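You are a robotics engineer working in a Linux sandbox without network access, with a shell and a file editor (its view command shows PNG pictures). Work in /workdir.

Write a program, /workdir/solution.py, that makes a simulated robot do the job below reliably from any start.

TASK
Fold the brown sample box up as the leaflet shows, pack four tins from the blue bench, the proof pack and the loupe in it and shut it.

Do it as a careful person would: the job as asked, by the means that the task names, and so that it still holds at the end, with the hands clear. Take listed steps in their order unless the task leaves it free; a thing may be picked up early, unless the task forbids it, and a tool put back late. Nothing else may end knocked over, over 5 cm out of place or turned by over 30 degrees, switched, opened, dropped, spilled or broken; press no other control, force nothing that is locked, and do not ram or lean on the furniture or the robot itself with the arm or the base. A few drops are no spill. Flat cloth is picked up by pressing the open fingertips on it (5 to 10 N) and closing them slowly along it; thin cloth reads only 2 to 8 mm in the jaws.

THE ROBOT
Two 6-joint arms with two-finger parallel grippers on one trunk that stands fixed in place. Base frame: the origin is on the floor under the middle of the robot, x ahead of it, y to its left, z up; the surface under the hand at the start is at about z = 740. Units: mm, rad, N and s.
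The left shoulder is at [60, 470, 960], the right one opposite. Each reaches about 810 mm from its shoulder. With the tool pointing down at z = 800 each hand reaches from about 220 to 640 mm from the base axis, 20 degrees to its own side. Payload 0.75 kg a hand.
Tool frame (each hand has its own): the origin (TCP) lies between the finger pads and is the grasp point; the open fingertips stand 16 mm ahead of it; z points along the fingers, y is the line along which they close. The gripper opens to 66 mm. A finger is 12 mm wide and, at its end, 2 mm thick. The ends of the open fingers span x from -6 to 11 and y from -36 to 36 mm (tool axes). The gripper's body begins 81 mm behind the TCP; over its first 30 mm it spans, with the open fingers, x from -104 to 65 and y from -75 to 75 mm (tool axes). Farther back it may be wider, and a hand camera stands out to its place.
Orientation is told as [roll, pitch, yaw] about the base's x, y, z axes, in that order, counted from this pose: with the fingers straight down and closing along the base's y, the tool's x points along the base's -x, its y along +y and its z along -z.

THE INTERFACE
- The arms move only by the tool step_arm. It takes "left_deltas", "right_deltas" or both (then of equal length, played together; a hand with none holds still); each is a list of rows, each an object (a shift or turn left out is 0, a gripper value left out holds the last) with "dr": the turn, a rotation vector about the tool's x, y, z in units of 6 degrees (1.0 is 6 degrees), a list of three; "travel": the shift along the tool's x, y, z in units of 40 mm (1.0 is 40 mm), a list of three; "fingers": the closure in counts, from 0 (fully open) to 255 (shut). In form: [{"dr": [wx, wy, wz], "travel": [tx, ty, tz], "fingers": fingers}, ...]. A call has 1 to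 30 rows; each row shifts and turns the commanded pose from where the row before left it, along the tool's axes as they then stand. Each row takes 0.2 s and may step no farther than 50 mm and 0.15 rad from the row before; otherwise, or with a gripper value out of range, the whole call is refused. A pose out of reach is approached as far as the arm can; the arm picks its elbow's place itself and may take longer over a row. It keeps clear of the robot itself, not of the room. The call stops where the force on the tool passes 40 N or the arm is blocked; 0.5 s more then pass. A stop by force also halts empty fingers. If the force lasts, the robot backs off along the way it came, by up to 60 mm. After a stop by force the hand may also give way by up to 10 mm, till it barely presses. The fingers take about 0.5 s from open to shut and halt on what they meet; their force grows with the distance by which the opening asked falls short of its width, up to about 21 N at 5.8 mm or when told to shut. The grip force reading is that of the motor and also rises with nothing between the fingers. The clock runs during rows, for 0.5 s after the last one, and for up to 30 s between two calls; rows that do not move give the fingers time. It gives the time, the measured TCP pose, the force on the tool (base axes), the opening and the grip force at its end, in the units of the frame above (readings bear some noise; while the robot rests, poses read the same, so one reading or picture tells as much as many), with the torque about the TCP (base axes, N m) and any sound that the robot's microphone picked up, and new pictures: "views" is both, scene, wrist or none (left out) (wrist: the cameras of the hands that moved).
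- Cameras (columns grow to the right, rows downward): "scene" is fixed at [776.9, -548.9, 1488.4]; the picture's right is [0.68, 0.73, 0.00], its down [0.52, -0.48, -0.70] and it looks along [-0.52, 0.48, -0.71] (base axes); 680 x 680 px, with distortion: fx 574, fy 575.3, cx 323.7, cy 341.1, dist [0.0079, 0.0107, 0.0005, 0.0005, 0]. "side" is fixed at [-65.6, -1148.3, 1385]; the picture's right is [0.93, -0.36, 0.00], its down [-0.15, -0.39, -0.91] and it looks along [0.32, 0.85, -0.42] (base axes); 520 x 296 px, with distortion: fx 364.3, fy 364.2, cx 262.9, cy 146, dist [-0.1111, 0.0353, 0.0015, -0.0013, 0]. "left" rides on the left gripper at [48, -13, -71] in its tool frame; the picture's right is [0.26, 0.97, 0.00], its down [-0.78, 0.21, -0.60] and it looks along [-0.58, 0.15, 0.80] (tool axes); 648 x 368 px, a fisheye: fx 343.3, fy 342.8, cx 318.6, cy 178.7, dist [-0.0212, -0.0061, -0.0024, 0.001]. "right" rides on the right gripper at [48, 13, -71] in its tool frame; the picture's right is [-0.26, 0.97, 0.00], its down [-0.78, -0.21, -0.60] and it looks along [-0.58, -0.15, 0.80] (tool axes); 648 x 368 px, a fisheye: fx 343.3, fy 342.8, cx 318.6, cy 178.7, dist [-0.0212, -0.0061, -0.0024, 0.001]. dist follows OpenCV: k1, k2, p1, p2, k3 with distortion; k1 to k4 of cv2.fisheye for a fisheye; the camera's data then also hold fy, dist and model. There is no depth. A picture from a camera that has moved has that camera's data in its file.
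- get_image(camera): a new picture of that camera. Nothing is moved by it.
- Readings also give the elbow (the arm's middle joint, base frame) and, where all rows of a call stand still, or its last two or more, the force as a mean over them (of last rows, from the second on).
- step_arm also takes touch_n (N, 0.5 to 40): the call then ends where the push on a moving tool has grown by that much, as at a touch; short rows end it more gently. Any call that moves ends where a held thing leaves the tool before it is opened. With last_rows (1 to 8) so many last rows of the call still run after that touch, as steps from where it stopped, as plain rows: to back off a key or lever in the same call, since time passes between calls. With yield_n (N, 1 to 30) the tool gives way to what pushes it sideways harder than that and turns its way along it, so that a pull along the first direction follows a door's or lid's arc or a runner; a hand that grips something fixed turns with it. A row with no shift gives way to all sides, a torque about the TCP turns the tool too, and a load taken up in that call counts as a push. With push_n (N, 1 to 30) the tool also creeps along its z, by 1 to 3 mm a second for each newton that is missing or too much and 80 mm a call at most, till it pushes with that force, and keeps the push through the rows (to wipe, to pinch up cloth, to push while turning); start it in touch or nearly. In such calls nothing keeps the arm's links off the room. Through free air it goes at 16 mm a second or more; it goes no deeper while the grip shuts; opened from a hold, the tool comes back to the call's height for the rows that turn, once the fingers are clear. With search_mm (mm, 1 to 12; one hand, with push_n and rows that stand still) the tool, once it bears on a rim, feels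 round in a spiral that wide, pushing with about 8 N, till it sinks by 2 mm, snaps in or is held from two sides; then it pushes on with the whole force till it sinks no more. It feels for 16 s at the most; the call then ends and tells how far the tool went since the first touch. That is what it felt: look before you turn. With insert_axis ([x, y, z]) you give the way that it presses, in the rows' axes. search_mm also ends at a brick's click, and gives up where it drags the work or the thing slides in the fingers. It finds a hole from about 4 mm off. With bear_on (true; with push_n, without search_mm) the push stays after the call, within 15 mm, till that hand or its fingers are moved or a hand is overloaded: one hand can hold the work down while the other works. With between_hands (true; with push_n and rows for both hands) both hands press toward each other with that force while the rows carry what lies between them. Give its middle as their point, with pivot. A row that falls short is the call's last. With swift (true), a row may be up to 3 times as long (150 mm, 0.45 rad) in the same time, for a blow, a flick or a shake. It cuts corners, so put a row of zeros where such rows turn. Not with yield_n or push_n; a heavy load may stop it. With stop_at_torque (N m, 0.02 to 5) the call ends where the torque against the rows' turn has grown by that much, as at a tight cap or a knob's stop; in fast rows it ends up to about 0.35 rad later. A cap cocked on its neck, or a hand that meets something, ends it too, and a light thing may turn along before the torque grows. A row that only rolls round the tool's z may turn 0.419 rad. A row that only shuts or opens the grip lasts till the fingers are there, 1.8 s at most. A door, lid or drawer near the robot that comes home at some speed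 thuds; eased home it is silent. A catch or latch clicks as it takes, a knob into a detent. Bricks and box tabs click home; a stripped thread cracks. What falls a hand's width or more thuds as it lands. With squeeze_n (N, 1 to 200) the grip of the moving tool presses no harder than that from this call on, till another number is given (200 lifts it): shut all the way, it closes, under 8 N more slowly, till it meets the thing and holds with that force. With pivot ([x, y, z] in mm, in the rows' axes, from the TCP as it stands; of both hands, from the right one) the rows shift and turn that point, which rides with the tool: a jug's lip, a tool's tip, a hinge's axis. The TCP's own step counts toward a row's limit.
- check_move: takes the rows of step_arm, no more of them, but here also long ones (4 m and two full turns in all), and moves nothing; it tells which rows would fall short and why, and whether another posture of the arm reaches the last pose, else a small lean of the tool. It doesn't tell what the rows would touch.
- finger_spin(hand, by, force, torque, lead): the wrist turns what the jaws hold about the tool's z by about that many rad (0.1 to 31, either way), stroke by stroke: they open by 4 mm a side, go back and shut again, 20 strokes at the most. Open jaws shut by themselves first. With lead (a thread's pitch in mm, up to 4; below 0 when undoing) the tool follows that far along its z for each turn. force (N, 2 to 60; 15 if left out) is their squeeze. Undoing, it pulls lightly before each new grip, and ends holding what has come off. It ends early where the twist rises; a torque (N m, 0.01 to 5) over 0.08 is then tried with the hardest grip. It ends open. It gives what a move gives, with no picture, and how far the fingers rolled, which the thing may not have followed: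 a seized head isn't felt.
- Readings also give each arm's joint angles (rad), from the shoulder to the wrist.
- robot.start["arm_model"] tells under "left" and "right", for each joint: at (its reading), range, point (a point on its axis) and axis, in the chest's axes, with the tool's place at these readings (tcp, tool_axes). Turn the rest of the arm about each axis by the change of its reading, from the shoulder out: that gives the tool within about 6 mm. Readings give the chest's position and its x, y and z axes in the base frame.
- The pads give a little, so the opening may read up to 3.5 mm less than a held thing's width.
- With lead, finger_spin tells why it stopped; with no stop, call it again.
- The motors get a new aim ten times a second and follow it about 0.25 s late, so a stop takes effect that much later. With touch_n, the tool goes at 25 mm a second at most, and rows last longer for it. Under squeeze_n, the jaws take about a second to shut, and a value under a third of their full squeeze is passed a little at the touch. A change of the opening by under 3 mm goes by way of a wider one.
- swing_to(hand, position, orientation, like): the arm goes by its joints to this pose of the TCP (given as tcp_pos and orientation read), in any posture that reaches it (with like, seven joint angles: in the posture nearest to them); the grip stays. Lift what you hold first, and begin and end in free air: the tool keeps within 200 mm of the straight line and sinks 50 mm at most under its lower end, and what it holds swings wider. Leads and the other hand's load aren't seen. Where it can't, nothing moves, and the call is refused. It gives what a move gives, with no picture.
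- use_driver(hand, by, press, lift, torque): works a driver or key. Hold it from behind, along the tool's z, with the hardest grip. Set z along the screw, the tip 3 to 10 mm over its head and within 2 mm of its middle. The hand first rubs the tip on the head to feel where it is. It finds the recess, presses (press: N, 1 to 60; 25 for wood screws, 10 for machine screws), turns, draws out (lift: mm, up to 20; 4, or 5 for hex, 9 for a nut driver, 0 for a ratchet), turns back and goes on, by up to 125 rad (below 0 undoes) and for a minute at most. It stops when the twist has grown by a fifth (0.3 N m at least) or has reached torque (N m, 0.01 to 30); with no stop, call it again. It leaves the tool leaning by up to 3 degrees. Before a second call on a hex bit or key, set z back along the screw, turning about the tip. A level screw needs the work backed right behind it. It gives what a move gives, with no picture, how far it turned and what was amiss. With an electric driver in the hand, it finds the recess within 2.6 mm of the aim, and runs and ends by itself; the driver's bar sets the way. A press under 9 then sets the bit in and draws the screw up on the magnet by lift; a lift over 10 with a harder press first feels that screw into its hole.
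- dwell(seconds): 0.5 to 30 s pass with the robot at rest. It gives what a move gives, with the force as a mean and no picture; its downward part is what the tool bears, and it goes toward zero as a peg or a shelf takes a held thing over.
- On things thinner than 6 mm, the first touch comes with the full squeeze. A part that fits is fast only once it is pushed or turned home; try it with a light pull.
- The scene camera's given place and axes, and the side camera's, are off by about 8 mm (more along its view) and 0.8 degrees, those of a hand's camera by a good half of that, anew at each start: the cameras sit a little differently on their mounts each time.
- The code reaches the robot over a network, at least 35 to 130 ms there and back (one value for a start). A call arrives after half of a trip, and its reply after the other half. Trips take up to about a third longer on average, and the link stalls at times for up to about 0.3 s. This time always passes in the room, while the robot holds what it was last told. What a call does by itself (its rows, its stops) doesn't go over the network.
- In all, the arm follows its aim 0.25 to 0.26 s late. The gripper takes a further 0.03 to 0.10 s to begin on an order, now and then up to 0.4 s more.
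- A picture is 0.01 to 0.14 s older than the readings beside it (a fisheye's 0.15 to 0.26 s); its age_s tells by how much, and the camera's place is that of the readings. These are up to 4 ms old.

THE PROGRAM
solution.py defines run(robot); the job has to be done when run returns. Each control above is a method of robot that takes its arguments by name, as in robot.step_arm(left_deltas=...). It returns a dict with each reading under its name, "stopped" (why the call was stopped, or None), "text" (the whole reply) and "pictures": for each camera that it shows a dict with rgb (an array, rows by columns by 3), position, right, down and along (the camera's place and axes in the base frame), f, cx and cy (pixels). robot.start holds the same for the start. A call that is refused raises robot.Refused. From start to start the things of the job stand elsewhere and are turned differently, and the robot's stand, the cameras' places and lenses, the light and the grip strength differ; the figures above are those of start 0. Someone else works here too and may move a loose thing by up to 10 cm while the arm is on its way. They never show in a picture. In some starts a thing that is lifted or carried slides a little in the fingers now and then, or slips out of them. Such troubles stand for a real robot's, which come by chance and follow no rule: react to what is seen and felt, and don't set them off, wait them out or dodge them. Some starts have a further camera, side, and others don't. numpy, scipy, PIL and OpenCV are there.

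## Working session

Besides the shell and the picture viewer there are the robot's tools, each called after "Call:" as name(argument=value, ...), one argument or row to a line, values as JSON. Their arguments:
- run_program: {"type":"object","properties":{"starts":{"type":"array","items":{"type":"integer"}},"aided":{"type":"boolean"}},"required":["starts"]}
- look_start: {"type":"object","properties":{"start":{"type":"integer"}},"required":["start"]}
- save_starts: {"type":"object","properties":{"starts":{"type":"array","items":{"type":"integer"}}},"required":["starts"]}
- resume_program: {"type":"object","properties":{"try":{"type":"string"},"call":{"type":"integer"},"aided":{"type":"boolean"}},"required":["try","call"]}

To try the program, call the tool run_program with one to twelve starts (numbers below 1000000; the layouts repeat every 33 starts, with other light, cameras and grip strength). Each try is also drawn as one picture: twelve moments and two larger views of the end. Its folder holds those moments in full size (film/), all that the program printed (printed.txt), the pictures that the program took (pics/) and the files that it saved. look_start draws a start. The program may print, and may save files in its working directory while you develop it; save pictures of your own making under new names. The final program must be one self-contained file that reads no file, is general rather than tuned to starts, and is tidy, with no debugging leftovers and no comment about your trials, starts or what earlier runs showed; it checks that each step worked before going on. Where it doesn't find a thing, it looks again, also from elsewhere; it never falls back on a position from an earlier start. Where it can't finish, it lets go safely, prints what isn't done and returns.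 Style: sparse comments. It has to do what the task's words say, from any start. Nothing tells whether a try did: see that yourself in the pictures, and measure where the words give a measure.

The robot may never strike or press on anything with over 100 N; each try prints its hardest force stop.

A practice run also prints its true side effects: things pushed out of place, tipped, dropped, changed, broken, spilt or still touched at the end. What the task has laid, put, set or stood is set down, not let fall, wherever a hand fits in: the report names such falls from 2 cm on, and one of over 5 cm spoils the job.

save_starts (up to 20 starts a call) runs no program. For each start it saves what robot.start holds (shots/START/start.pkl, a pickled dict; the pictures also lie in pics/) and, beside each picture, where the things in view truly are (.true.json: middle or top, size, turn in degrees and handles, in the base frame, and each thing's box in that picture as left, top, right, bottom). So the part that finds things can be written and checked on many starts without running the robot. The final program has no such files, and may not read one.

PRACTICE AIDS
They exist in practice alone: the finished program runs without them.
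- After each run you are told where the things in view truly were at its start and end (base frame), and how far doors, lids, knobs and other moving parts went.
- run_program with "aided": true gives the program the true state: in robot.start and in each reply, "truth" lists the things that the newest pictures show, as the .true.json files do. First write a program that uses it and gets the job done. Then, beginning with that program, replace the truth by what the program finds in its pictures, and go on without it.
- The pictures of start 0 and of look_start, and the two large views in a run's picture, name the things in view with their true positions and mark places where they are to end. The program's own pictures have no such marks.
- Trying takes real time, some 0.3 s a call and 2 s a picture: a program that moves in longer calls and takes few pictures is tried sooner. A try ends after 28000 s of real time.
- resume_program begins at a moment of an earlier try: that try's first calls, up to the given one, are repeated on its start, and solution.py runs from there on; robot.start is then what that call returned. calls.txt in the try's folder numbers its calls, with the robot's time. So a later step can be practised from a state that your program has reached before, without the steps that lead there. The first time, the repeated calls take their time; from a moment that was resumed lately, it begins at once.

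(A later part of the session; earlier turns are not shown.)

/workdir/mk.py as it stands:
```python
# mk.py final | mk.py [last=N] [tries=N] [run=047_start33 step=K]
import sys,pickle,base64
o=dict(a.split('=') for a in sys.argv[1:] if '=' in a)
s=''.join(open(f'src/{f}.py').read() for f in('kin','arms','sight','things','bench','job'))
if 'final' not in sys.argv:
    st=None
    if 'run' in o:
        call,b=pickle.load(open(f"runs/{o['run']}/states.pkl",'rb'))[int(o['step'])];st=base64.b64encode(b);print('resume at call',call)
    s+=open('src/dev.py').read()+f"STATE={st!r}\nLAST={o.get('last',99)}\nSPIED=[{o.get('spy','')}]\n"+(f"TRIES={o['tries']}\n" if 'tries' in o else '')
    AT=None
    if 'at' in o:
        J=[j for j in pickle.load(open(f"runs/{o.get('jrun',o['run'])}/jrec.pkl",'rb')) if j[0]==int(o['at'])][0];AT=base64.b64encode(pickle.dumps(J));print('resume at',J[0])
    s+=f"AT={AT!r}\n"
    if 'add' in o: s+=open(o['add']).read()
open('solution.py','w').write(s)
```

Call:
run_program(
  starts=[3316,3321,3322,3331,3302,3305,3308,3311,3314,3323],
  aided=true,
)

```text
start 3316: the program ran to its end; ended at 1252 s after 576 calls; force stops 0; side effects: none; picture: runs/102_start3316/film.png
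truly, at the start (base frame, mm): brown sample box middle [423.0, -80.0, 741.0], turned -4.0 degrees; tin middle [582.0, -312.0, 749.0], turned 145.0 degrees; brown sample box inside top [423.0, -78.0, 743.0], turned -4.0 degrees; tin middle [466.0, 364.0, 749.0], turned 9.0 degrees; tin middle [335.0, 287.0, 749.0], turned 63.0 degrees; tin middle [369.0, -359.0, 749.0], turned -8.0 degrees; proof pack middle [496.0, -331.0, 749.0], turned 78.0 degrees; loupe middle [588.0, 229.0, 749.0], turned 152.0 degrees; brown sample box front wall middle [416.0, -184.0, 741.0], turned to -0.0 degrees (shut 90.0, open 0.0); brown sample box wall top middle [415.0, -210.0, 741.0], turned to -0.0 degrees (shut 90.0, open 0.0); brown sample box inner wall middle [413.0, -235.0, 741.0], turned to 0.0 degrees (shut 90.0, open 0.0); brown sample box left front ear middle [297.0, -178.0, 741.0], turned to -0.0 degrees (shut 90.0, open 0.0); brown sample box left side middle [304.0, -72.0, 741.0], turned to 0.0 degrees (shut 90.0, open 0.0); brown sample box left lid wing middle [328.0, 133.0, 741.0], turned to 0.0 degrees (shut 90.0, open 0.0); brown sample box right front ear middle [535.0, -195.0, 741.0], turned to -0.0 degrees (shut 90.0, open 0.0); brown sample box left back ear middle [312.0, 32.0, 741.0], turned to 0.0 degrees (shut 90.0, open 0.0)
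truly, at the end (base frame, mm): brown sample box middle [373.0, -27.0, 741.0], turned -1.0 degrees; tin middle [325.0, 11.0, 752.0], turned 39.0 degrees; brown sample box inside top [373.0, -25.0, 743.0], turned -1.0 degrees; tin middle [318.0, -51.0, 752.0], turned -16.0 degrees; tin middle [432.0, -49.0, 752.0], turned 137.0 degrees; tin middle [430.0, 7.0, 752.0], turned 32.0 degrees; proof pack middle [369.0, -50.0, 752.0], turned 90.0 degrees; loupe middle [374.0, 9.0, 752.0], turned 91.0 degrees; brown sample box wall top middle [372.0, -106.0, 787.0], turned to 89.4 degrees (shut 90.0, open 0.0); brown sample box front wall middle [372.0, -109.0, 764.0], turned to 89.3 degrees (shut 90.0, open 0.0); brown sample box inner wall middle [372.0, -102.0, 764.0], turned to 89.7 degrees (shut 90.0, open 0.0); brown sample box left front ear middle [304.0, -105.0, 764.0], turned to 89.6 degrees (shut 90.0, open 0.0); brown sample box lid flap middle [372.0, -98.0, 762.0], turned to 87.8 degrees (shut 90.0, open 0.0); brown sample box right front ear middle [440.0, -106.0, 764.0], turned to 89.6 degrees (shut 90.0, open 0.0); scrap tray middle [460.0, 475.0, 752.0], turned -93.0 degrees; brown sample box back wall middle [373.0, 55.0, 764.0], turned to 90.0 degrees (shut 90.0, open 0.0)
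truly, parts that move: brown sample box front wall turns from 90 (shut) to 0 (open) degrees: -0 at the start, -0 to 90.4 on the way, 89.3 at the end; brown sample box wall top turns from 90 (shut) to 0 (open) degrees: -0 at the start, -0 to 97 on the way, 89.4 at the end; brown sample box inner wall turns from 90 (shut) to 0 (open) degrees: 0 at the start, 0 to 108 on the way, 89.7 at the end; brown sample box left front ear turns from 90 (shut) to 0 (open) degrees: -0 at the start, -27.9 to 106.9 on the way, 89.6 at the end; brown sample box left side turns from 90 (shut) to 0 (open) degrees: 0 at the start, 0 to 146.1 on the way, 89.3 at the end; brown sample box left lid wing turns from 90 (shut) to 0 (open) degrees: 0 at the start, 0 to 134.6 on the way, 87.1 at the end; brown sample box right front ear turns from 90 (shut) to 0 (open) degrees: -0 at the start, -12.2 to 107.8 on the way, 89.6 at the end; brown sample box left back ear turns from 90 (shut) to 0 (open) degrees: 0 at the start, -27.9 to 153.8 on the way, 89.6 at the end
Attempt 1 to pack thing 6 of 6 failed: the tin is gone from its place
END OK 1252 s

start 3321: the program ran to its end; ended at 1311 s after 610 calls; force stops 0; side effects: none; picture: runs/102_start3321/film.png
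truly, at the start (base frame, mm): brown sample box middle [460.0, -37.0, 741.0], turned -10.0 degrees; tin middle [620.0, 338.0, 749.0], turned 77.0 degrees; brown sample box inside top [460.0, -36.0, 743.0], turned -10.0 degrees; tin middle [432.0, 351.0, 749.0], turned -55.0 degrees; tin middle [618.0, -253.0, 749.0], turned -117.0 degrees; tin middle [433.0, -306.0, 749.0], turned -42.0 degrees; proof pack middle [590.0, -346.0, 749.0], turned 175.0 degrees; loupe middle [500.0, 316.0, 749.0], turned 173.0 degrees; brown sample box left front ear middle [324.0, -122.0, 741.0], turned to -0.0 degrees (shut 90.0, open 0.0); brown sample box left side middle [342.0, -17.0, 741.0], turned to 0.0 degrees (shut 90.0, open 0.0); brown sample box front wall middle [442.0, -140.0, 741.0], turned to -0.0 degrees (shut 90.0, open 0.0); brown sample box wall top middle [437.0, -165.0, 741.0], turned to -0.0 degrees (shut 90.0, open 0.0); brown sample box inner wall middle [433.0, -190.0, 741.0], turned to 0.0 degrees (shut 90.0, open 0.0); brown sample box left back ear middle [360.0, 85.0, 741.0], turned to 0.0 degrees (shut 90.0, open 0.0); brown sample box left lid wing middle [388.0, 185.0, 741.0], turned to 0.0 degrees (shut 90.0, open 0.0); brown sample box back wall middle [478.0, 65.0, 741.0], turned to -0.0 degrees (shut 90.0, open 0.0)
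truly, at the end (base frame, mm): brown sample box middle [416.0, -19.0, 741.0], turned 1.0 degrees; tin middle [471.0, -38.0, 752.0], turned -41.0 degrees; brown sample box inside top [416.0, -17.0, 743.0], turned 1.0 degrees; tin middle [359.0, -38.0, 752.0], turned -127.0 degrees; tin middle [417.0, 16.0, 752.0], turned -37.0 degrees; tin middle [467.0, 11.0, 752.0], turned 99.0 degrees; proof pack middle [416.0, -47.0, 752.0], turned 91.0 degrees; loupe middle [368.0, 9.0, 752.0], turned -137.0 degrees; brown sample box wall top middle [417.0, -97.0, 787.0], turned to 90.5 degrees (shut 90.0, open 0.0); brown sample box left front ear middle [350.0, -99.0, 763.0], turned to 89.6 degrees (shut 90.0, open 0.0); brown sample box front wall middle [417.0, -101.0, 764.0], turned to 89.4 degrees (shut 90.0, open 0.0); brown sample box inner wall middle [417.0, -93.0, 764.0], turned to 88.6 degrees (shut 90.0, open 0.0); brown sample box lid flap middle [417.0, -89.0, 762.0], turned to 86.1 degrees (shut 90.0, open 0.0); brown sample box right front ear middle [485.0, -96.0, 764.0], turned to 89.6 degrees (shut 90.0, open 0.0); brown sample box back wall middle [414.0, 63.0, 764.0], turned to 88.6 degrees (shut 90.0, open 0.0); brown sample box left back ear middle [344.0, 58.0, 763.0], turned to 90.0 degrees (shut 90.0, open 0.0)
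truly, parts that move: brown sample box left front ear turns from 90 (shut) to 0 (open) degrees: -0 at the start, -27.9 to 109.4 on the way, 89.6 at the end; brown sample box left side turns from 90 (shut) to 0 (open) degrees: 0 at the start, 0 to 146.5 on the way, 91.7 at the end; brown sample box front wall turns from 90 (shut) to 0 (open) degrees: -0 at the start, -0 to 90.5 on the way, 89.4 at the end; brown sample box wall top turns from 90 (shut) to 0 (open) degrees: -0 at the start, -0 to 96.6 on the way, 90.5 at the end; brown sample box inner wall turns from 90 (shut) to 0 (open) degrees: 0 at the start, 0 to 109.6 on the way, 88.6 at the end; brown sample box left back ear turns from 90 (shut) to 0 (open) degrees: 0 at the start, -27.9 to 154 on the way, 90 at the end; brown sample box left lid wing turns from 90 (shut) to 0 (open) degrees: 0 at the start, 0 to 135.3 on the way, 87.9 at the end; brown sample box back wall turns from 90 (shut) to 0 (open) degrees: -0 at the start, -1.1 to 90.5 on the way, 88.6 at the end
Attempt 1 to pack thing 6 of 6 failed: the tin is gone from its place
END OK 1311 s

start 3322: the program ran to its end; ended at 1230 s after 560 calls; force stops 0; side effects: none; picture: runs/102_start3322/film.png
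truly, at the start (base frame, mm): brown sample box middle [356.0, -171.0, 741.0], turned -8.0 degrees; tin middle [472.0, -370.0, 749.0], turned -177.0 degrees; brown sample box inside top [356.0, -170.0, 743.0], turned -8.0 degrees; tin middle [537.0, 209.0, 749.0], turned 0.0 degrees; tin middle [368.0, 218.0, 749.0], turned -88.0 degrees; tin middle [344.0, -429.0, 749.0], turned -59.0 degrees; proof pack middle [461.0, -458.0, 749.0], turned 10.0 degrees; loupe middle [372.0, 307.0, 749.0], turned -156.0 degrees; brown sample box right front ear middle [458.0, -294.0, 741.0], turned to -0.0 degrees (shut 90.0, open 0.0); brown sample box lid middle [386.0, 30.0, 741.0], turned to 0.0 degrees (shut 90.0, open 0.0); brown sample box left lid wing middle [278.0, 49.0, 741.0], turned to 0.0 degrees (shut 90.0, open 0.0); brown sample box lid flap middle [400.0, 123.0, 741.0], turned to 0.0 degrees (shut 90.0, open 0.0); leaflet middle [664.0, -208.0, 873.0], turned -105.0 degrees; brown sample box inner wall middle [333.0, -325.0, 741.0], turned to 0.0 degrees (shut 90.0, open 0.0); brown sample box wall top middle [337.0, -300.0, 741.0], turned to -0.0 degrees (shut 90.0, open 0.0); brown sample box front wall middle [341.0, -274.0, 741.0], turned to -0.0 degrees (shut 90.0, open 0.0)
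truly, at the end (base frame, mm): brown sample box middle [374.0, -28.0, 741.0], turned -2.0 degrees; tin middle [320.0, 6.0, 752.0], turned -92.0 degrees; brown sample box inside top [374.0, -26.0, 743.0], turned -2.0 degrees; tin middle [375.0, 2.0, 752.0], turned -34.0 degrees; tin middle [370.0, -59.0, 752.0], turned -112.0 degrees; tin middle [430.0, -49.0, 752.0], turned -69.0 degrees; proof pack middle [316.0, -52.0, 752.0], turned -2.0 degrees; loupe middle [421.0, 12.0, 752.0], turned -130.0 degrees; brown sample box wall top middle [371.0, -106.0, 787.0], turned to 89.7 degrees (shut 90.0, open 0.0); scrap tray middle [410.0, 425.0, 752.0], turned -93.0 degrees; brown sample box front wall middle [371.0, -110.0, 764.0], turned to 89.3 degrees (shut 90.0, open 0.0); brown sample box inner wall middle [371.0, -103.0, 764.0], turned to 89.4 degrees (shut 90.0, open 0.0); brown sample box lid flap middle [371.0, -99.0, 762.0], turned to 85.9 degrees (shut 90.0, open 0.0); brown sample box left front ear middle [303.0, -104.0, 764.0], turned to 89.6 degrees (shut 90.0, open 0.0); brown sample box right front ear middle [439.0, -109.0, 764.0], turned to 89.6 degrees (shut 90.0, open 0.0); brown sample box back wall middle [377.0, 54.0, 764.0], turned to 88.5 degrees (shut 90.0, open 0.0)
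truly, parts that move: brown sample box right front ear turns from 90 (shut) to 0 (open) degrees: -0 at the start, -14 to 109.5 on the way, 89.6 at the end; brown sample box lid turns from 90 (shut) to 0 (open) degrees: 0 at the start, -9.1 to 93.9 on the way, 93.9 at the end; brown sample box left lid wing turns from 90 (shut) to 0 (open) degrees: 0 at the start, 0 to 134.2 on the way, 87.2 at the end; brown sample box lid flap turns from 90 (shut) to 0 (open) degrees: 0 at the start, -30.7 to 129.7 on the way, 85.9 at the end; brown sample box inner wall turns from 90 (shut) to 0 (open) degrees: 0 at the start, 0 to 110 on the way, 89.4 at the end; brown sample box wall top turns from 90 (shut) to 0 (open) degrees: -0 at the start, -0 to 97.1 on the way, 89.7 at the end; brown sample box front wall turns from 90 (shut) to 0 (open) degrees: -0 at the start, -0 to 90.5 on the way, 89.3 at the end; brown sample box left front ear turns from 90 (shut) to 0 (open) degrees: -0 at the start, -33.1 to 110.9 on the way, 89.6 at the end
Attempt 1 to make room round the blank failed: the tin is gone from its place
END OK 1230 s

start 3331: the program ran to its end; ended at 1461 s after 682 calls; force stops 0; side effects: none; picture: runs/102_start3331/film.png
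truly, at the start (base frame, mm): brown sample box middle [371.0, -102.0, 741.0], turned 38.0 degrees; tin middle [414.0, -388.0, 749.0], turned 10.0 degrees; brown sample box inside top [370.0, -100.0, 743.0], turned 38.0 degrees; tin middle [586.0, -280.0, 749.0], turned -64.0 degrees; tin middle [460.0, 196.0, 749.0], turned 97.0 degrees; tin middle [295.0, 361.0, 749.0], turned -24.0 degrees; proof pack middle [327.0, -384.0, 749.0], turned -44.0 degrees; loupe middle [549.0, 306.0, 749.0], turned 30.0 degrees; brown sample box right back ear middle [402.0, 53.0, 741.0], turned to 0.0 degrees (shut 90.0, open 0.0); brown sample box right lid wing middle [332.0, 128.0, 741.0], turned to 0.0 degrees (shut 90.0, open 0.0); brown sample box back wall middle [307.0, -19.0, 741.0], turned to -0.0 degrees (shut 90.0, open 0.0); brown sample box lid middle [247.0, 60.0, 741.0], turned to -0.0 degrees (shut 90.0, open 0.0); brown sample box left front ear middle [341.0, -259.0, 741.0], turned to -0.0 degrees (shut 90.0, open 0.0); brown sample box front wall middle [434.0, -184.0, 741.0], turned to -0.0 degrees (shut 90.0, open 0.0); brown sample box left side middle [276.0, -174.0, 741.0], turned to 0.0 degrees (shut 90.0, open 0.0); brown sample box wall top middle [450.0, -205.0, 741.0], turned to -0.0 degrees (shut 90.0, open 0.0)
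truly, at the end (base frame, mm): brown sample box middle [374.0, -33.0, 741.0], turned -3.0 degrees; tin middle [376.0, 0.0, 752.0], turned 41.0 degrees; brown sample box inside top [374.0, -32.0, 743.0], turned -3.0 degrees; tin middle [322.0, -49.0, 752.0], turned -78.0 degrees; tin middle [427.0, -50.0, 752.0], turned 8.0 degrees; tin middle [426.0, -3.0, 752.0], turned -95.0 degrees; proof pack middle [372.0, -65.0, 752.0], turned -89.0 degrees; loupe middle [328.0, 10.0, 752.0], turned -8.0 degrees; brown sample box wall top middle [370.0, -112.0, 787.0], turned to 89.0 degrees (shut 90.0, open 0.0); brown sample box front wall middle [369.0, -115.0, 764.0], turned to 89.3 degrees (shut 90.0, open 0.0); brown sample box inner wall middle [370.0, -108.0, 765.0], turned to 90.0 degrees (shut 90.0, open 0.0); brown sample box lid flap middle [370.0, -105.0, 762.0], turned to 88.2 degrees (shut 90.0, open 0.0); brown sample box left front ear middle [301.0, -108.0, 764.0], turned to 89.6 degrees (shut 90.0, open 0.0); brown sample box right front ear middle [438.0, -115.0, 764.0], turned to 89.6 degrees (shut 90.0, open 0.0); scrap tray middle [410.0, 475.0, 752.0], turned -93.0 degrees; brown sample box back wall middle [378.0, 48.0, 764.0], turned to 90.4 degrees (shut 90.0, open 0.0)
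truly, parts that move: brown sample box right back ear turns from 90 (shut) to 0 (open) degrees: 0 at the start, -17 to 153.1 on the way, 89.8 at the end; brown sample box right lid wing turns from 90 (shut) to 0 (open) degrees: 0 at the start, 0 to 135.2 on the way, 86.9 at the end; brown sample box back wall turns from 90 (shut) to 0 (open) degrees: -0 at the start, -0 to 90.6 on the way, 90.4 at the end; brown sample box lid turns from 90 (shut) to 0 (open) degrees: -0 at the start, -6.3 to 92.1 on the way, 92.1 at the end; brown sample box left front ear turns from 90 (shut) to 0 (open) degrees: -0 at the start, -24 to 109.8 on the way, 89.6 at the end; brown sample box front wall turns from 90 (shut) to 0 (open) degrees: -0 at the start, -0.1 to 90.4 on the way, 89.3 at the end; brown sample box left side turns from 90 (shut) to 0 (open) degrees: 0 at the start, -0.2 to 144.6 on the way, 89.2 at the end; brown sample box wall top turns from 90 (shut) to 0 (open) degrees: -0 at the start, -0 to 97.5 on the way, 89 at the end
Attempt 1 to pack thing 3 of 6 failed: the tin is not in the jaws
Attempt 1 to pack thing 6 of 6 failed: the tin is gone from its place
END OK 1461 s

start 3302: the program ran to its end; ended at 1371 s after 632 calls; force stops 0; side effects: none; picture: runs/102_start3302/film.png
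truly, at the start (base frame, mm): brown sample box middle [408.0, -155.0, 741.0], turned 12.0 degrees; tin middle [461.0, -379.0, 749.0], turned 87.0 degrees; brown sample box inside top [407.0, -153.0, 743.0], turned 12.0 degrees; tin middle [566.0, 175.0, 749.0], turned 107.0 degrees; tin middle [488.0, 224.0, 749.0], turned 70.0 degrees; tin middle [540.0, -393.0, 749.0], turned -76.0 degrees; proof pack middle [336.0, -404.0, 749.0], turned 86.0 degrees; loupe middle [338.0, 214.0, 749.0], turned 172.0 degrees; brown sample box front wall middle [430.0, -257.0, 741.0], turned to -0.0 degrees (shut 90.0, open 0.0); brown sample box wall top middle [436.0, -282.0, 741.0], turned to -0.0 degrees (shut 90.0, open 0.0); brown sample box inner wall middle [441.0, -307.0, 741.0], turned to 0.0 degrees (shut 90.0, open 0.0); brown sample box left front ear middle [315.0, -285.0, 741.0], turned to -0.0 degrees (shut 90.0, open 0.0); brown sample box lid middle [364.0, 43.0, 741.0], turned to 0.0 degrees (shut 90.0, open 0.0); brown sample box lid flap middle [344.0, 136.0, 741.0], turned to 0.0 degrees (shut 90.0, open 0.0); brown sample box left side middle [291.0, -181.0, 741.0], turned to 0.0 degrees (shut 90.0, open 0.0); brown sample box left lid wing middle [257.0, 23.0, 741.0], turned to 0.0 degrees (shut 90.0, open 0.0)
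truly, at the end (base frame, mm): brown sample box middle [379.0, -33.0, 741.0], turned -2.0 degrees; tin middle [335.0, -1.0, 752.0], turned 107.0 degrees; brown sample box inside top [379.0, -31.0, 743.0], turned -2.0 degrees; tin middle [440.0, -58.0, 752.0], turned 77.0 degrees; tin middle [315.0, -51.0, 752.0], turned -88.0 degrees; tin middle [382.0, 0.0, 752.0], turned 49.0 degrees; proof pack middle [380.0, -56.0, 752.0], turned 87.0 degrees; loupe middle [431.0, -6.0, 752.0], turned -148.0 degrees; brown sample box wall top middle [376.0, -111.0, 787.0], turned to 89.2 degrees (shut 90.0, open 0.0); brown sample box front wall middle [376.0, -115.0, 764.0], turned to 89.3 degrees (shut 90.0, open 0.0); brown sample box inner wall middle [376.0, -108.0, 765.0], turned to 89.9 degrees (shut 90.0, open 0.0); brown sample box left front ear middle [308.0, -109.0, 764.0], turned to 89.6 degrees (shut 90.0, open 0.0); scrap tray middle [460.0, 425.0, 752.0], turned -93.0 degrees; brown sample box lid flap middle [377.0, -103.0, 762.0], turned to 84.5 degrees (shut 90.0, open 0.0); brown sample box right front ear middle [444.0, -114.0, 764.0], turned to 89.6 degrees (shut 90.0, open 0.0); brown sample box back wall middle [382.0, 50.0, 764.0], turned to 87.3 degrees (shut 90.0, open 0.0)
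truly, parts that move: brown sample box front wall turns from 90 (shut) to 0 (open) degrees: -0 at the start, -0 to 90.5 on the way, 89.3 at the end; brown sample box wall top turns from 90 (shut) to 0 (open) degrees: -0 at the start, -0 to 97.6 on the way, 89.2 at the end; brown sample box inner wall turns from 90 (shut) to 0 (open) degrees: 0 at the start, 0 to 109.9 on the way, 89.9 at the end; brown sample box left front ear turns from 90 (shut) to 0 (open) degrees: -0 at the start, -33.3 to 109.8 on the way, 89.6 at the end; brown sample box lid turns from 90 (shut) to 0 (open) degrees: 0 at the start, -7.3 to 95.1 on the way, 95.1 at the end; brown sample box lid flap turns from 90 (shut) to 0 (open) degrees: 0 at the start, -28.9 to 129.9 on the way, 84.5 at the end; brown sample box left side turns from 90 (shut) to 0 (open) degrees: 0 at the start, 0 to 147.8 on the way, 89.3 at the end; brown sample box left lid wing turns from 90 (shut) to 0 (open) degrees: 0 at the start, 0 to 134.9 on the way, 87.2 at the end
Attempt 1 to pack thing 6 of 6 failed: the loupe is gone from its place
END OK 1371 s

start 3305: the program ran to its end; ended at 1306 s after 594 calls; force stops 0; side effects: none; picture: runs/102_start3305/film.png
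truly, at the start (base frame, mm): brown sample box middle [344.0, 69.0, 741.0], turned -27.0 degrees; tin middle [412.0, -143.0, 749.0], turned 97.0 degrees; brown sample box inside top [344.0, 70.0, 743.0], turned -27.0 degrees; tin middle [535.0, 429.0, 749.0], turned 126.0 degrees; tin middle [482.0, -208.0, 749.0], turned -85.0 degrees; tin middle [290.0, 405.0, 749.0], turned 49.0 degrees; proof pack middle [305.0, -250.0, 749.0], turned -128.0 degrees; loupe middle [433.0, 431.0, 749.0], turned -152.0 degrees; brown sample box front wall middle [296.0, -24.0, 741.0], turned to 0.0 degrees (shut 90.0, open 0.0); brown sample box wall top middle [284.0, -47.0, 741.0], turned to 0.0 degrees (shut 90.0, open 0.0); brown sample box right front ear middle [401.0, -81.0, 741.0], turned to 0.0 degrees (shut 90.0, open 0.0); brown sample box inner wall middle [272.0, -70.0, 741.0], turned to 0.0 degrees (shut 90.0, open 0.0); brown sample box lid middle [437.0, 250.0, 741.0], turned to -0.0 degrees (shut 90.0, open 0.0); brown sample box right side middle [450.0, 14.0, 741.0], turned to 0.0 degrees (shut 90.0, open 0.0); brown sample box lid flap middle [480.0, 334.0, 741.0], turned to 0.0 degrees (shut 90.0, open 0.0); brown sample box left lid wing middle [341.0, 302.0, 741.0], turned to 0.0 degrees (shut 90.0, open 0.0)
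truly, at the end (base frame, mm): brown sample box middle [372.0, -20.0, 741.0], turned -2.0 degrees; tin middle [429.0, -42.0, 752.0], turned 83.0 degrees; brown sample box inside top [372.0, -18.0, 743.0], turned -2.0 degrees; tin middle [320.0, -35.0, 752.0], turned -101.0 degrees; tin middle [373.0, 17.0, 752.0], turned 114.0 degrees; tin middle [318.0, 20.0, 752.0], turned 57.0 degrees; proof pack middle [370.0, -45.0, 752.0], turned -91.0 degrees; loupe middle [419.0, 22.0, 752.0], turned 77.0 degrees; brown sample box wall top middle [369.0, -98.0, 786.0], turned to 92.3 degrees (shut 90.0, open 0.0); brown sample box front wall middle [369.0, -102.0, 764.0], turned to 89.4 degrees (shut 90.0, open 0.0); brown sample box inner wall middle [369.0, -94.0, 764.0], turned to 86.8 degrees (shut 90.0, open 0.0); brown sample box lid flap middle [369.0, -90.0, 762.0], turned to 86.1 degrees (shut 90.0, open 0.0); brown sample box right front ear middle [437.0, -100.0, 764.0], turned to 89.6 degrees (shut 90.0, open 0.0); brown sample box back wall middle [374.0, 62.0, 764.0], turned to 88.7 degrees (shut 90.0, open 0.0); brown sample box left back ear middle [303.0, 61.0, 764.0], turned to 89.5 degrees (shut 90.0, open 0.0); brown sample box right back ear middle [445.0, 56.0, 764.0], turned to 89.5 degrees (shut 90.0, open 0.0)
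truly, parts that move: brown sample box front wall turns from 90 (shut) to 0 (open) degrees: 0 at the start, 0 to 90.5 on the way, 89.4 at the end; brown sample box wall top turns from 90 (shut) to 0 (open) degrees: 0 at the start, 0 to 97.5 on the way, 92.3 at the end; brown sample box right front ear turns from 90 (shut) to 0 (open) degrees: 0 at the start, -18.2 to 108.5 on the way, 89.6 at the end; brown sample box inner wall turns from 90 (shut) to 0 (open) degrees: 0 at the start, 0 to 109.4 on the way, 86.8 at the end; brown sample box lid turns from 90 (shut) to 0 (open) degrees: -0 at the start, -4.6 to 93.8 on the way, 93.8 at the end; brown sample box right side turns from 90 (shut) to 0 (open) degrees: 0 at the start, 0 to 142.5 on the way, 89.5 at the end; brown sample box lid flap turns from 90 (shut) to 0 (open) degrees: 0 at the start, -24.8 to 129 on the way, 86.1 at the end; brown sample box left lid wing turns from 90 (shut) to 0 (open) degrees: 0 at the start, 0 to 135.1 on the way, 87.6 at the end
Attempt 1 to pack thing 6 of 6 failed: the tin is gone from its place
END OK 1306 s

start 3308: the program ran to its end; ended at 1258 s after 587 calls; force stops 0; side effects: none; picture: runs/102_start3308/film.png
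truly, at the start (base frame, mm): brown sample box middle [436.0, 38.0, 741.0], turned -1.0 degrees; tin middle [524.0, -239.0, 749.0], turned -79.0 degrees; brown sample box inside top [436.0, 40.0, 743.0], turned -1.0 degrees; tin middle [450.0, -227.0, 749.0], turned -77.0 degrees; tin middle [379.0, 419.0, 749.0], turned -120.0 degrees; tin middle [461.0, 431.0, 749.0], turned -23.0 degrees; proof pack middle [374.0, -276.0, 749.0], turned 5.0 degrees; loupe middle [685.0, 339.0, 749.0], turned 85.0 degrees; brown sample box inner wall middle [433.0, -118.0, 741.0], turned to 0.0 degrees (shut 90.0, open 0.0); brown sample box wall top middle [433.0, -92.0, 741.0], turned to -0.0 degrees (shut 90.0, open 0.0); brown sample box front wall middle [434.0, -66.0, 741.0], turned to -0.0 degrees (shut 90.0, open 0.0); brown sample box left front ear middle [315.0, -67.0, 741.0], turned to -0.0 degrees (shut 90.0, open 0.0); brown sample box right front ear middle [553.0, -71.0, 741.0], turned to -0.0 degrees (shut 90.0, open 0.0); brown sample box left side middle [316.0, 40.0, 741.0], turned to 0.0 degrees (shut 90.0, open 0.0); brown sample box left lid wing middle [330.0, 246.0, 741.0], turned to 0.0 degrees (shut 90.0, open 0.0); brown sample box right side middle [555.0, 36.0, 741.0], turned to 0.0 degrees (shut 90.0, open 0.0)
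truly, at the end (base frame, mm): brown sample box middle [420.0, -7.0, 741.0], turned -1.0 degrees; tin middle [479.0, -28.0, 752.0], turned -76.0 degrees; brown sample box inside top [420.0, -5.0, 743.0], turned -1.0 degrees; tin middle [366.0, -28.0, 752.0], turned -97.0 degrees; tin middle [421.0, 29.0, 752.0], turned -145.0 degrees; tin middle [372.0, 20.0, 752.0], turned 27.0 degrees; proof pack middle [419.0, -34.0, 752.0], turned 88.0 degrees; loupe middle [465.0, 24.0, 752.0], turned 145.0 degrees; brown sample box wall top middle [419.0, -86.0, 787.0], turned to 85.5 degrees (shut 90.0, open 0.0); brown sample box left front ear middle [352.0, -84.0, 763.0], turned to 89.6 degrees (shut 90.0, open 0.0); brown sample box front wall middle [419.0, -89.0, 764.0], turned to 89.4 degrees (shut 90.0, open 0.0); brown sample box inner wall middle [419.0, -82.0, 765.0], turned to 93.5 degrees (shut 90.0, open 0.0); brown sample box lid flap middle [419.0, -78.0, 762.0], turned to 87.9 degrees (shut 90.0, open 0.0); brown sample box left back ear middle [351.0, 72.0, 763.0], turned to 89.7 degrees (shut 90.0, open 0.0); brown sample box back wall middle [421.0, 75.0, 764.0], turned to 90.1 degrees (shut 90.0, open 0.0); brown sample box right front ear middle [487.0, -86.0, 764.0], turned to 89.6 degrees (shut 90.0, open 0.0)
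truly, parts that move: brown sample box inner wall turns from 90 (shut) to 0 (open) degrees: 0 at the start, 0 to 107.3 on the way, 93.5 at the end; brown sample box wall top turns from 90 (shut) to 0 (open) degrees: -0 at the start, -0 to 92.2 on the way, 85.5 at the end; brown sample box front wall turns from 90 (shut) to 0 (open) degrees: -0 at the start, -0 to 90.6 on the way, 89.4 at the end; brown sample box left front ear turns from 90 (shut) to 0 (open) degrees: -0 at the start, -21.4 to 106 on the way, 89.6 at the end; brown sample box right front ear turns from 90 (shut) to 0 (open) degrees: -0 at the start, -13.1 to 107.6 on the way, 89.6 at the end; brown sample box left side turns from 90 (shut) to 0 (open) degrees: 0 at the start, 0 to 143.7 on the way, 91.4 at the end; brown sample box left lid wing turns from 90 (shut) to 0 (open) degrees: 0 at the start, 0 to 135.3 on the way, 87.9 at the end; brown sample box right side turns from 90 (shut) to 0 (open) degrees: 0 at the start, 0 to 140.7 on the way, 89 at the end
Attempt 1 to pack thing 4 of 6 failed: stopped in row 9 (left hand): the held thing left the tool; the commanded pose is now the measured one
Attempt 1 to pack thing 6 of 6 failed: the loupe is gone from its place
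END OK 1258 s

start 3311: the program ran to its end; ended at 1266 s after 592 calls; force stops 0; side effects: none; picture: runs/102_start3311/film.png
truly, at the start (base frame, mm): brown sample box middle [426.0, -23.0, 741.0], turned 12.0 degrees; tin middle [287.0, -207.0, 749.0], turned -165.0 degrees; brown sample box inside top [425.0, -22.0, 743.0], turned 12.0 degrees; tin middle [501.0, 380.0, 749.0], turned 177.0 degrees; tin middle [336.0, 400.0, 749.0], turned -159.0 degrees; tin middle [391.0, -278.0, 749.0], turned 81.0 degrees; proof pack middle [535.0, -268.0, 749.0], turned -69.0 degrees; loupe middle [561.0, 234.0, 749.0], turned -39.0 degrees; brown sample box left front ear middle [331.0, -152.0, 741.0], turned to -0.0 degrees (shut 90.0, open 0.0); brown sample box wall top middle [452.0, -151.0, 741.0], turned to -0.0 degrees (shut 90.0, open 0.0); brown sample box inner wall middle [457.0, -176.0, 741.0], turned to 0.0 degrees (shut 90.0, open 0.0); brown sample box front wall middle [447.0, -125.0, 741.0], turned to -0.0 degrees (shut 90.0, open 0.0); brown sample box left side middle [309.0, -47.0, 741.0], turned to 0.0 degrees (shut 90.0, open 0.0); brown sample box lid middle [384.0, 176.0, 741.0], turned to 0.0 degrees (shut 90.0, open 0.0); brown sample box lid flap middle [365.0, 268.0, 741.0], turned to 0.0 degrees (shut 90.0, open 0.0); brown sample box left lid wing middle [277.0, 156.0, 741.0], turned to 0.0 degrees (shut 90.0, open 0.0)
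truly, at the end (base frame, mm): brown sample box middle [376.0, -33.0, 741.0], turned -2.0 degrees; tin middle [429.0, -57.0, 752.0], turned -178.0 degrees; brown sample box inside top [376.0, -31.0, 743.0], turned -2.0 degrees; tin middle [319.0, -51.0, 752.0], turned 84.0 degrees; tin middle [333.0, 6.0, 752.0], turned 131.0 degrees; tin middle [422.0, 6.0, 752.0], turned 148.0 degrees; proof pack middle [375.0, -57.0, 752.0], turned -92.0 degrees; loupe middle [375.0, 1.0, 752.0], turned -102.0 degrees; brown sample box wall top middle [374.0, -111.0, 787.0], turned to 89.8 degrees (shut 90.0, open 0.0); brown sample box front wall middle [374.0, -115.0, 764.0], turned to 89.3 degrees (shut 90.0, open 0.0); brown sample box inner wall middle [374.0, -108.0, 764.0], turned to 89.3 degrees (shut 90.0, open 0.0); brown sample box left front ear middle [306.0, -109.0, 764.0], turned to 89.6 degrees (shut 90.0, open 0.0); brown sample box lid flap middle [374.0, -104.0, 762.0], turned to 87.3 degrees (shut 90.0, open 0.0); brown sample box right front ear middle [442.0, -113.0, 764.0], turned to 89.6 degrees (shut 90.0, open 0.0); brown sample box back wall middle [378.0, 49.0, 764.0], turned to 89.7 degrees (shut 90.0, open 0.0); brown sample box left back ear middle [307.0, 47.0, 764.0], turned to 90.0 degrees (shut 90.0, open 0.0)
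truly, parts that move: brown sample box left front ear turns from 90 (shut) to 0 (open) degrees: -0 at the start, -38.5 to 108.4 on the way, 89.6 at the end; brown sample box wall top turns from 90 (shut) to 0 (open) degrees: -0 at the start, -0 to 97.3 on the way, 89.8 at the end; brown sample box inner wall turns from 90 (shut) to 0 (open) degrees: 0 at the start, 0 to 110.3 on the way, 89.3 at the end; brown sample box front wall turns from 90 (shut) to 0 (open) degrees: -0 at the start, -0 to 90.5 on the way, 89.3 at the end; brown sample box left side turns from 90 (shut) to 0 (open) degrees: 0 at the start, 0 to 149 on the way, 89.8 at the end; brown sample box lid turns from 90 (shut) to 0 (open) degrees: 0 at the start, -6.4 to 92.8 on the way, 92.8 at the end; brown sample box lid flap turns from 90 (shut) to 0 (open) degrees: 0 at the start, -26.4 to 130 on the way, 87.3 at the end; brown sample box left lid wing turns from 90 (shut) to 0 (open) degrees: 0 at the start, 0 to 136.3 on the way, 87.5 at the end
Attempt 1 to pack thing 6 of 6 failed: the tin is gone from its place
END OK 1266 s

start 3314: the program ran to its end; ended at 1280 s after 603 calls; force stops 0; side effects: none; picture: runs/102_start3314/film.png
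truly, at the start (base frame, mm): brown sample box middle [407.0, -69.0, 741.0], turned -13.0 degrees; tin middle [337.0, 352.0, 749.0], turned -23.0 degrees; brown sample box inside top [407.0, -67.0, 743.0], turned -13.0 degrees; tin middle [374.0, -312.0, 749.0], turned 44.0 degrees; tin middle [595.0, 328.0, 749.0], turned 92.0 degrees; tin middle [578.0, -182.0, 749.0], turned 164.0 degrees; proof pack middle [457.0, -313.0, 749.0], turned -156.0 degrees; loupe middle [494.0, 315.0, 749.0], turned 31.0 degrees; brown sample box left lid wing middle [348.0, 157.0, 741.0], turned to 0.0 degrees (shut 90.0, open 0.0); brown sample box lid middle [454.0, 129.0, 741.0], turned to 0.0 degrees (shut 90.0, open 0.0); brown sample box lid flap middle [476.0, 221.0, 741.0], turned to 0.0 degrees (shut 90.0, open 0.0); brown sample box left back ear middle [315.0, 59.0, 741.0], turned to 0.0 degrees (shut 90.0, open 0.0); brown sample box back wall middle [431.0, 32.0, 741.0], turned to -0.0 degrees (shut 90.0, open 0.0); brown sample box left front ear middle [266.0, -145.0, 741.0], turned to -0.0 degrees (shut 90.0, open 0.0); brown sample box front wall middle [383.0, -171.0, 741.0], turned to -0.0 degrees (shut 90.0, open 0.0); brown sample box wall top middle [377.0, -196.0, 741.0], turned to -0.0 degrees (shut 90.0, open 0.0)
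truly, at the end (base frame, mm): brown sample box middle [376.0, -24.0, 741.0], turned -1.0 degrees; tin middle [317.0, -42.0, 752.0], turned 145.0 degrees; brown sample box inside top [376.0, -22.0, 743.0], turned -1.0 degrees; tin middle [430.0, -47.0, 752.0], turned 26.0 degrees; tin middle [330.0, 8.0, 752.0], turned 32.0 degrees; tin middle [424.0, 0.0, 752.0], turned 133.0 degrees; proof pack middle [376.0, -49.0, 752.0], turned -91.0 degrees; loupe middle [377.0, 11.0, 752.0], turned -41.0 degrees; brown sample box wall top middle [374.0, -102.0, 787.0], turned to 88.6 degrees (shut 90.0, open 0.0); brown sample box front wall middle [374.0, -106.0, 764.0], turned to 89.3 degrees (shut 90.0, open 0.0); brown sample box inner wall middle [374.0, -98.0, 765.0], turned to 90.5 degrees (shut 90.0, open 0.0); brown sample box left front ear middle [306.0, -101.0, 764.0], turned to 89.6 degrees (shut 90.0, open 0.0); brown sample box lid flap middle [374.0, -95.0, 762.0], turned to 88.0 degrees (shut 90.0, open 0.0); brown sample box right front ear middle [442.0, -104.0, 764.0], turned to 89.6 degrees (shut 90.0, open 0.0); brown sample box back wall middle [378.0, 58.0, 764.0], turned to 90.2 degrees (shut 90.0, open 0.0); brown sample box left back ear middle [306.0, 56.0, 764.0], turned to 89.9 degrees (shut 90.0, open 0.0)
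truly, parts that move: brown sample box left lid wing turns from 90 (shut) to 0 (open) degrees: 0 at the start, 0 to 134.7 on the way, 87.2 at the end; brown sample box lid turns from 90 (shut) to 0 (open) degrees: 0 at the start, -6.9 to 92.3 on the way, 92.3 at the end; brown sample box lid flap turns from 90 (shut) to 0 (open) degrees: 0 at the start, -27.9 to 128.9 on the way, 88 at the end; brown sample box left back ear turns from 90 (shut) to 0 (open) degrees: 0 at the start, -33 to 153.5 on the way, 89.9 at the end; brown sample box back wall turns from 90 (shut) to 0 (open) degrees: -0 at the start, -0.9 to 90.6 on the way, 90.2 at the end; brown sample box left front ear turns from 90 (shut) to 0 (open) degrees: -0 at the start, -33 to 110 on the way, 89.6 at the end; brown sample box front wall turns from 90 (shut) to 0 (open) degrees: -0 at the start, -0 to 91.1 on the way, 89.3 at the end; brown sample box wall top turns from 90 (shut) to 0 (open) degrees: -0 at the start, -0 to 97.6 on the way, 88.6 at the end
Attempt 1 to pack thing 6 of 6 failed: the tin is gone from its place
END OK 1280 s

start 3323: the program ran to its end; ended at 1531 s after 672 calls; force stops 0; side effects: none; picture: runs/102_start3323/film.png
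truly, at the start (base frame, mm): brown sample box middle [390.0, -80.0, 741.0], turned 3.0 degrees; tin middle [562.0, -249.0, 749.0], turned 82.0 degrees; brown sample box inside top [390.0, -79.0, 743.0], turned 3.0 degrees; tin middle [317.0, -328.0, 749.0], turned -14.0 degrees; tin middle [313.0, 316.0, 749.0], turned 24.0 degrees; tin middle [543.0, 310.0, 749.0], turned 123.0 degrees; proof pack middle [430.0, -308.0, 749.0], turned -167.0 degrees; loupe middle [435.0, 285.0, 749.0], turned 123.0 degrees; brown sample box front wall middle [395.0, -185.0, 741.0], turned to -0.0 degrees (shut 90.0, open 0.0); brown sample box wall top middle [396.0, -210.0, 741.0], turned to -0.0 degrees (shut 90.0, open 0.0); brown sample box inner wall middle [398.0, -236.0, 741.0], turned to 0.0 degrees (shut 90.0, open 0.0); brown sample box left front ear middle [276.0, -193.0, 741.0], turned to -0.0 degrees (shut 90.0, open 0.0); brown sample box left side middle [271.0, -87.0, 741.0], turned to 0.0 degrees (shut 90.0, open 0.0); brown sample box right front ear middle [514.0, -181.0, 741.0], turned to -0.0 degrees (shut 90.0, open 0.0); brown sample box left lid wing middle [270.0, 120.0, 741.0], turned to 0.0 degrees (shut 90.0, open 0.0); brown sample box left back ear middle [266.0, 17.0, 741.0], turned to 0.0 degrees (shut 90.0, open 0.0)
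truly, at the end (base frame, mm): brown sample box middle [373.0, -37.0, 741.0], turned -3.0 degrees; tin middle [421.0, -7.0, 752.0], turned 36.0 degrees; brown sample box inside top [373.0, -35.0, 743.0], turned -3.0 degrees; tin middle [431.0, -63.0, 752.0], turned 51.0 degrees; tin middle [317.0, -54.0, 752.0], turned -36.0 degrees; tin middle [325.0, 11.0, 752.0], turned 97.0 degrees; proof pack middle [373.0, -60.0, 752.0], turned -93.0 degrees; loupe middle [377.0, 2.0, 752.0], turned -165.0 degrees; brown sample box wall top middle [369.0, -115.0, 787.0], turned to 89.3 degrees (shut 90.0, open 0.0); brown sample box front wall middle [369.0, -119.0, 764.0], turned to 89.3 degrees (shut 90.0, open 0.0); brown sample box inner wall middle [369.0, -112.0, 764.0], turned to 89.8 degrees (shut 90.0, open 0.0); brown sample box lid flap middle [370.0, -108.0, 762.0], turned to 87.1 degrees (shut 90.0, open 0.0); brown sample box left front ear middle [301.0, -112.0, 764.0], turned to 89.6 degrees (shut 90.0, open 0.0); brown sample box right front ear middle [437.0, -118.0, 764.0], turned to 89.6 degrees (shut 90.0, open 0.0); brown sample box back wall middle [377.0, 45.0, 764.0], turned to 89.5 degrees (shut 90.0, open 0.0); brown sample box lid middle [373.0, -32.0, 783.0], turned to 93.0 degrees (shut 90.0, open 0.0)
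truly, parts that move: brown sample box front wall turns from 90 (shut) to 0 (open) degrees: -0 at the start, -0 to 90.4 on the way, 89.3 at the end; brown sample box wall top turns from 90 (shut) to 0 (open) degrees: -0 at the start, -0 to 98 on the way, 89.3 at the end; brown sample box inner wall turns from 90 (shut) to 0 (open) degrees: 0 at the start, 0 to 109.2 on the way, 89.8 at the end; brown sample box left front ear turns from 90 (shut) to 0 (open) degrees: -0 at the start, -27.9 to 109.8 on the way, 89.6 at the end; brown sample box left side turns from 90 (shut) to 0 (open) degrees: 0 at the start, 0 to 146.3 on the way, 89.3 at the end; brown sample box right front ear turns from 90 (shut) to 0 (open) degrees: -0 at the start, -10.4 to 109.3 on the way, 89.6 at the end; brown sample box left lid wing turns from 90 (shut) to 0 (open) degrees: 0 at the start, 0 to 134.8 on the way, 87.1 at the end; brown sample box left back ear turns from 90 (shut) to 0 (open) degrees: 0 at the start, -27.9 to 155.5 on the way, 89.5 at the end
Attempt 1 to make room round the blank failed: the tin is gone from its place
Attempt 1 to pack thing 6 of 6 failed: the tin is gone from its place
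Attempt 2 to pack thing 6 of 6 failed: the tin is not seen in the box
Attempt 3 to pack thing 6 of 6 failed: not found: tin
END OK 1531 s
```

```bash
cd /workdir; python3 mk.py final; cp solution.py final_v5.py; for d in runs/102_*; do echo $d $(grep -E "roll_inner_wall:11" $d/log.txt | grep -o "w[0-9.]*" | grep -E "w[0-9]" | tr '\n' ' ') drags $(grep -c "drag_tabs:9" $d/log.txt) $(grep STAGE $d/log.txt); done; sed -n '/STEP 18/,/STEP 20/p' runs/102_start3323/log.txt | grep -E "THINGS|TROUBLE|STAGE|LOC|bring|look_inside" | cut -c1-190 | sed -E 's/[fn][bf]e=[0-9]* //g' | tail -42
```

```text
runs/102_start3302 w19.6 w8.5 drags 1 STAGE (449,215,740) STAGED ( True
runs/102_start3305 w21.5 w16.5 w8.5 drags 1 STAGE (459,272,740) STAGED ( True
runs/102_start3308 w8.4 drags 1 STAGE (412,236,740) STAGED ( True
runs/102_start3311 w17.2 w8.1 drags 1 STAGE (382,230,740) STAGED ( True
runs/102_start3314 w16.5 w8.0 drags 1 STAGE (442,224,740) STAGED ( True
runs/102_start3316 w19.4 w8.2 drags 1 STAGE (346,245,740) STAGED ( True
runs/102_start3321 w19.5 w8.3 drags 1 STAGE (408,261,740) STAGED ( True
runs/102_start3322 w18.4 w8.6 drags 1
runs/102_start3323 w20.2 w17.9 w8.3 drags 1 STAGE (469,245,740) STAGED ( True
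runs/102_start3331 w20.5 w16.4 w8.3 drags 1 STAGE (367,267,740) STAGED ( True
484 1076s bring:19 L(106,463,17) e(-0.3,1.5,-1.2) F(-4,2,3) w41.6
485 1077s bring:19
486 1078s bring:19
487 1079s bring:19 L(106,463,5) e(1.4,-0.8,1.2) F(-8,4,3) w41.6
488 1081s bring:19 L(106,463,5) e(1.0,-0.6,1.1) F(-7,4,1) w49.6
489 1083s bring:19 L(106,463,60) e(1.0,-1.1,1.7) F(1,0,-7) w49.6
490 1085s bring:19 L(106,463,175) e(0.8,-1.6,2.7) F(0,-1,-6) w49.6
  LOC (368.0,-16.1,-1.9) back=25 flap=77 front=96 fs=89 fw=75 inner=90 ns=90 nw=80 top=90 mis 0.008 [261, 217, 162]
  STAGED ( True
  TROUBLE the tin is gone from its place
  LOC (368.6,-16.0,-1.7) back=26 flap=78 front=97 fs=89 fw=75 inner=90 ns=90 nw=81 top=90 mis 0.006 [322, 206, 146]
  LOC (370.9,-15.1,-1.6) back=23 flap=82 front=91 fs=90 fw=76 inner=90 ns=90 nw=81 top=90 mis 0.021 [192, 174]
  LOC (367.6,-205.6,0.8) back=26 flap=79 front=97 fs=89 fw=76 inner=90 ns=90 nw=80 top=90 mis 0.012 [172, 97, 215]
541 1213s clear:15>bring:17 L(107,460,21) e(-3.2,1.3,-4.7) F(-0,0,-8) w41.3
542 1215s clear:15>bring:18 L(163,459,21) e(-2.3,0.7,-2.0) F(-13,7,2) w41.3
543 1216s clear:15>bring:19 L(163,459,17) e(-2.7,1.1,-2.7) F(-11,5,4) w41.3
544 1216s clear:15>bring:19
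545 1218s clear:15>bring:19 L(163,459,5) e(0.2,-0.3,-1.4) F(-8,5,4) w41.3
546 1219s clear:15>bring:19 L(163,459,5) e(1.4,-0.6,-1.4) F(-3,1,3) w50.6
547 1221s clear:15>bring:19 L(163,459,60) e(1.5,0.1,-0.3) F(0,-0,-7) w50.6
548 1223s clear:15>bring:19 L(163,459,175) e(1.0,0.5,-0.7) F(1,-1,-6) w50.6
  LOC (371.2,-17.0,-1.4) back=26 flap=77 front=96 fs=89 fw=75 inner=90 ns=90 nw=81 top=90 mis 0.006 [318, 231, 153]
567 1263s pack:-642>bring:17 L(149,277,21) e(1.0,-0.2,-1.3) F(18,-6,-8) w41.6
568 1268s pack:-642>bring:18 L(47,30,66) e(-0.5,1.7,-2.6) F(-13,15,0) w41.3
569 1270s pack:-642>bring:19 L(47,30,20) e(-0.6,1.1,-1.3) F(2,-2,3) w41.3
570 1271s pack:-642>bring:19
571 1272s pack:-642>bring:19
572 1273s pack:-642>bring:19
573 1274s pack:-642>bring:19 L(47,30,8) e(2.6,-2.2,4.1) F(2,-2,4) w41.3
574 1276s pack:-642>bring:19 L(47,30,8) e(2.2,-1.8,3.1) F(-2,1,0) w50.6
575 1278s pack:-642>bring:19 L(47,30,63) e(1.7,0.0,2.0) F(1,-1,-6) w50.6
576 1279s pack:-642>bring:19 L(62,66,174) e(2.1,-1.6,1.1) F(3,-3,-6) w50.6
  LOC (377.1,-18.5,-2.1) back=25 flap=82 front=97 fs=90 fw=72 inner=90 ns=90 nw=81 top=90 mis 0.011 [176, 169]
  TROUBLE the tin is not seen in the box
  LOC (375.5,-18.8,-2.5) back=26 flap=78 front=95 fs=89 fw=75 inner=90 ns=90 nw=81 top=90 mis 0.007 [270, 257, 153]
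  LOC (376.9,-18.4,-2.1) back=24 flap=82 front=97 fs=90 fw=72 inner=90 ns=90 nw=81 top=90 mis 0.013 [185, 162]
  LOC (366.8,-205.9,1.2) back=26 flap=79 front=94 fs=90 fw=77 inner=90 ns=91 nw=80 top=90 mis 0.013 [186, 99, 222]
  LOC (369.3,-17.6,-2.0) back=25 flap=78 front=97 fs=88 fw=75 inner=90 ns=90 nw=81 top=90 mis 0.005 [310, 223, 157]
  TROUBLE not found: tin
  LOC (369.0,-17.5,-2.1) back=25 flap=78 front=97 fs=89 fw=75 inner=90 ns=90 nw=81 top=90 mis 0.006 [319, 226, 151]
  LOC (371.9,-16.4,-1.8) back=23 flap=82 front=91 fs=90 fw=75 inner=90 ns=89 nw=80 top=90 mis 0.019 [197, 172]
  THINGS  PACKED t(317,-34)0.97 t(419,14)0.95 t(429,-40)0.92 t(323,29)0.91 l(374,20)0.87 p(372,-39)0.82
```

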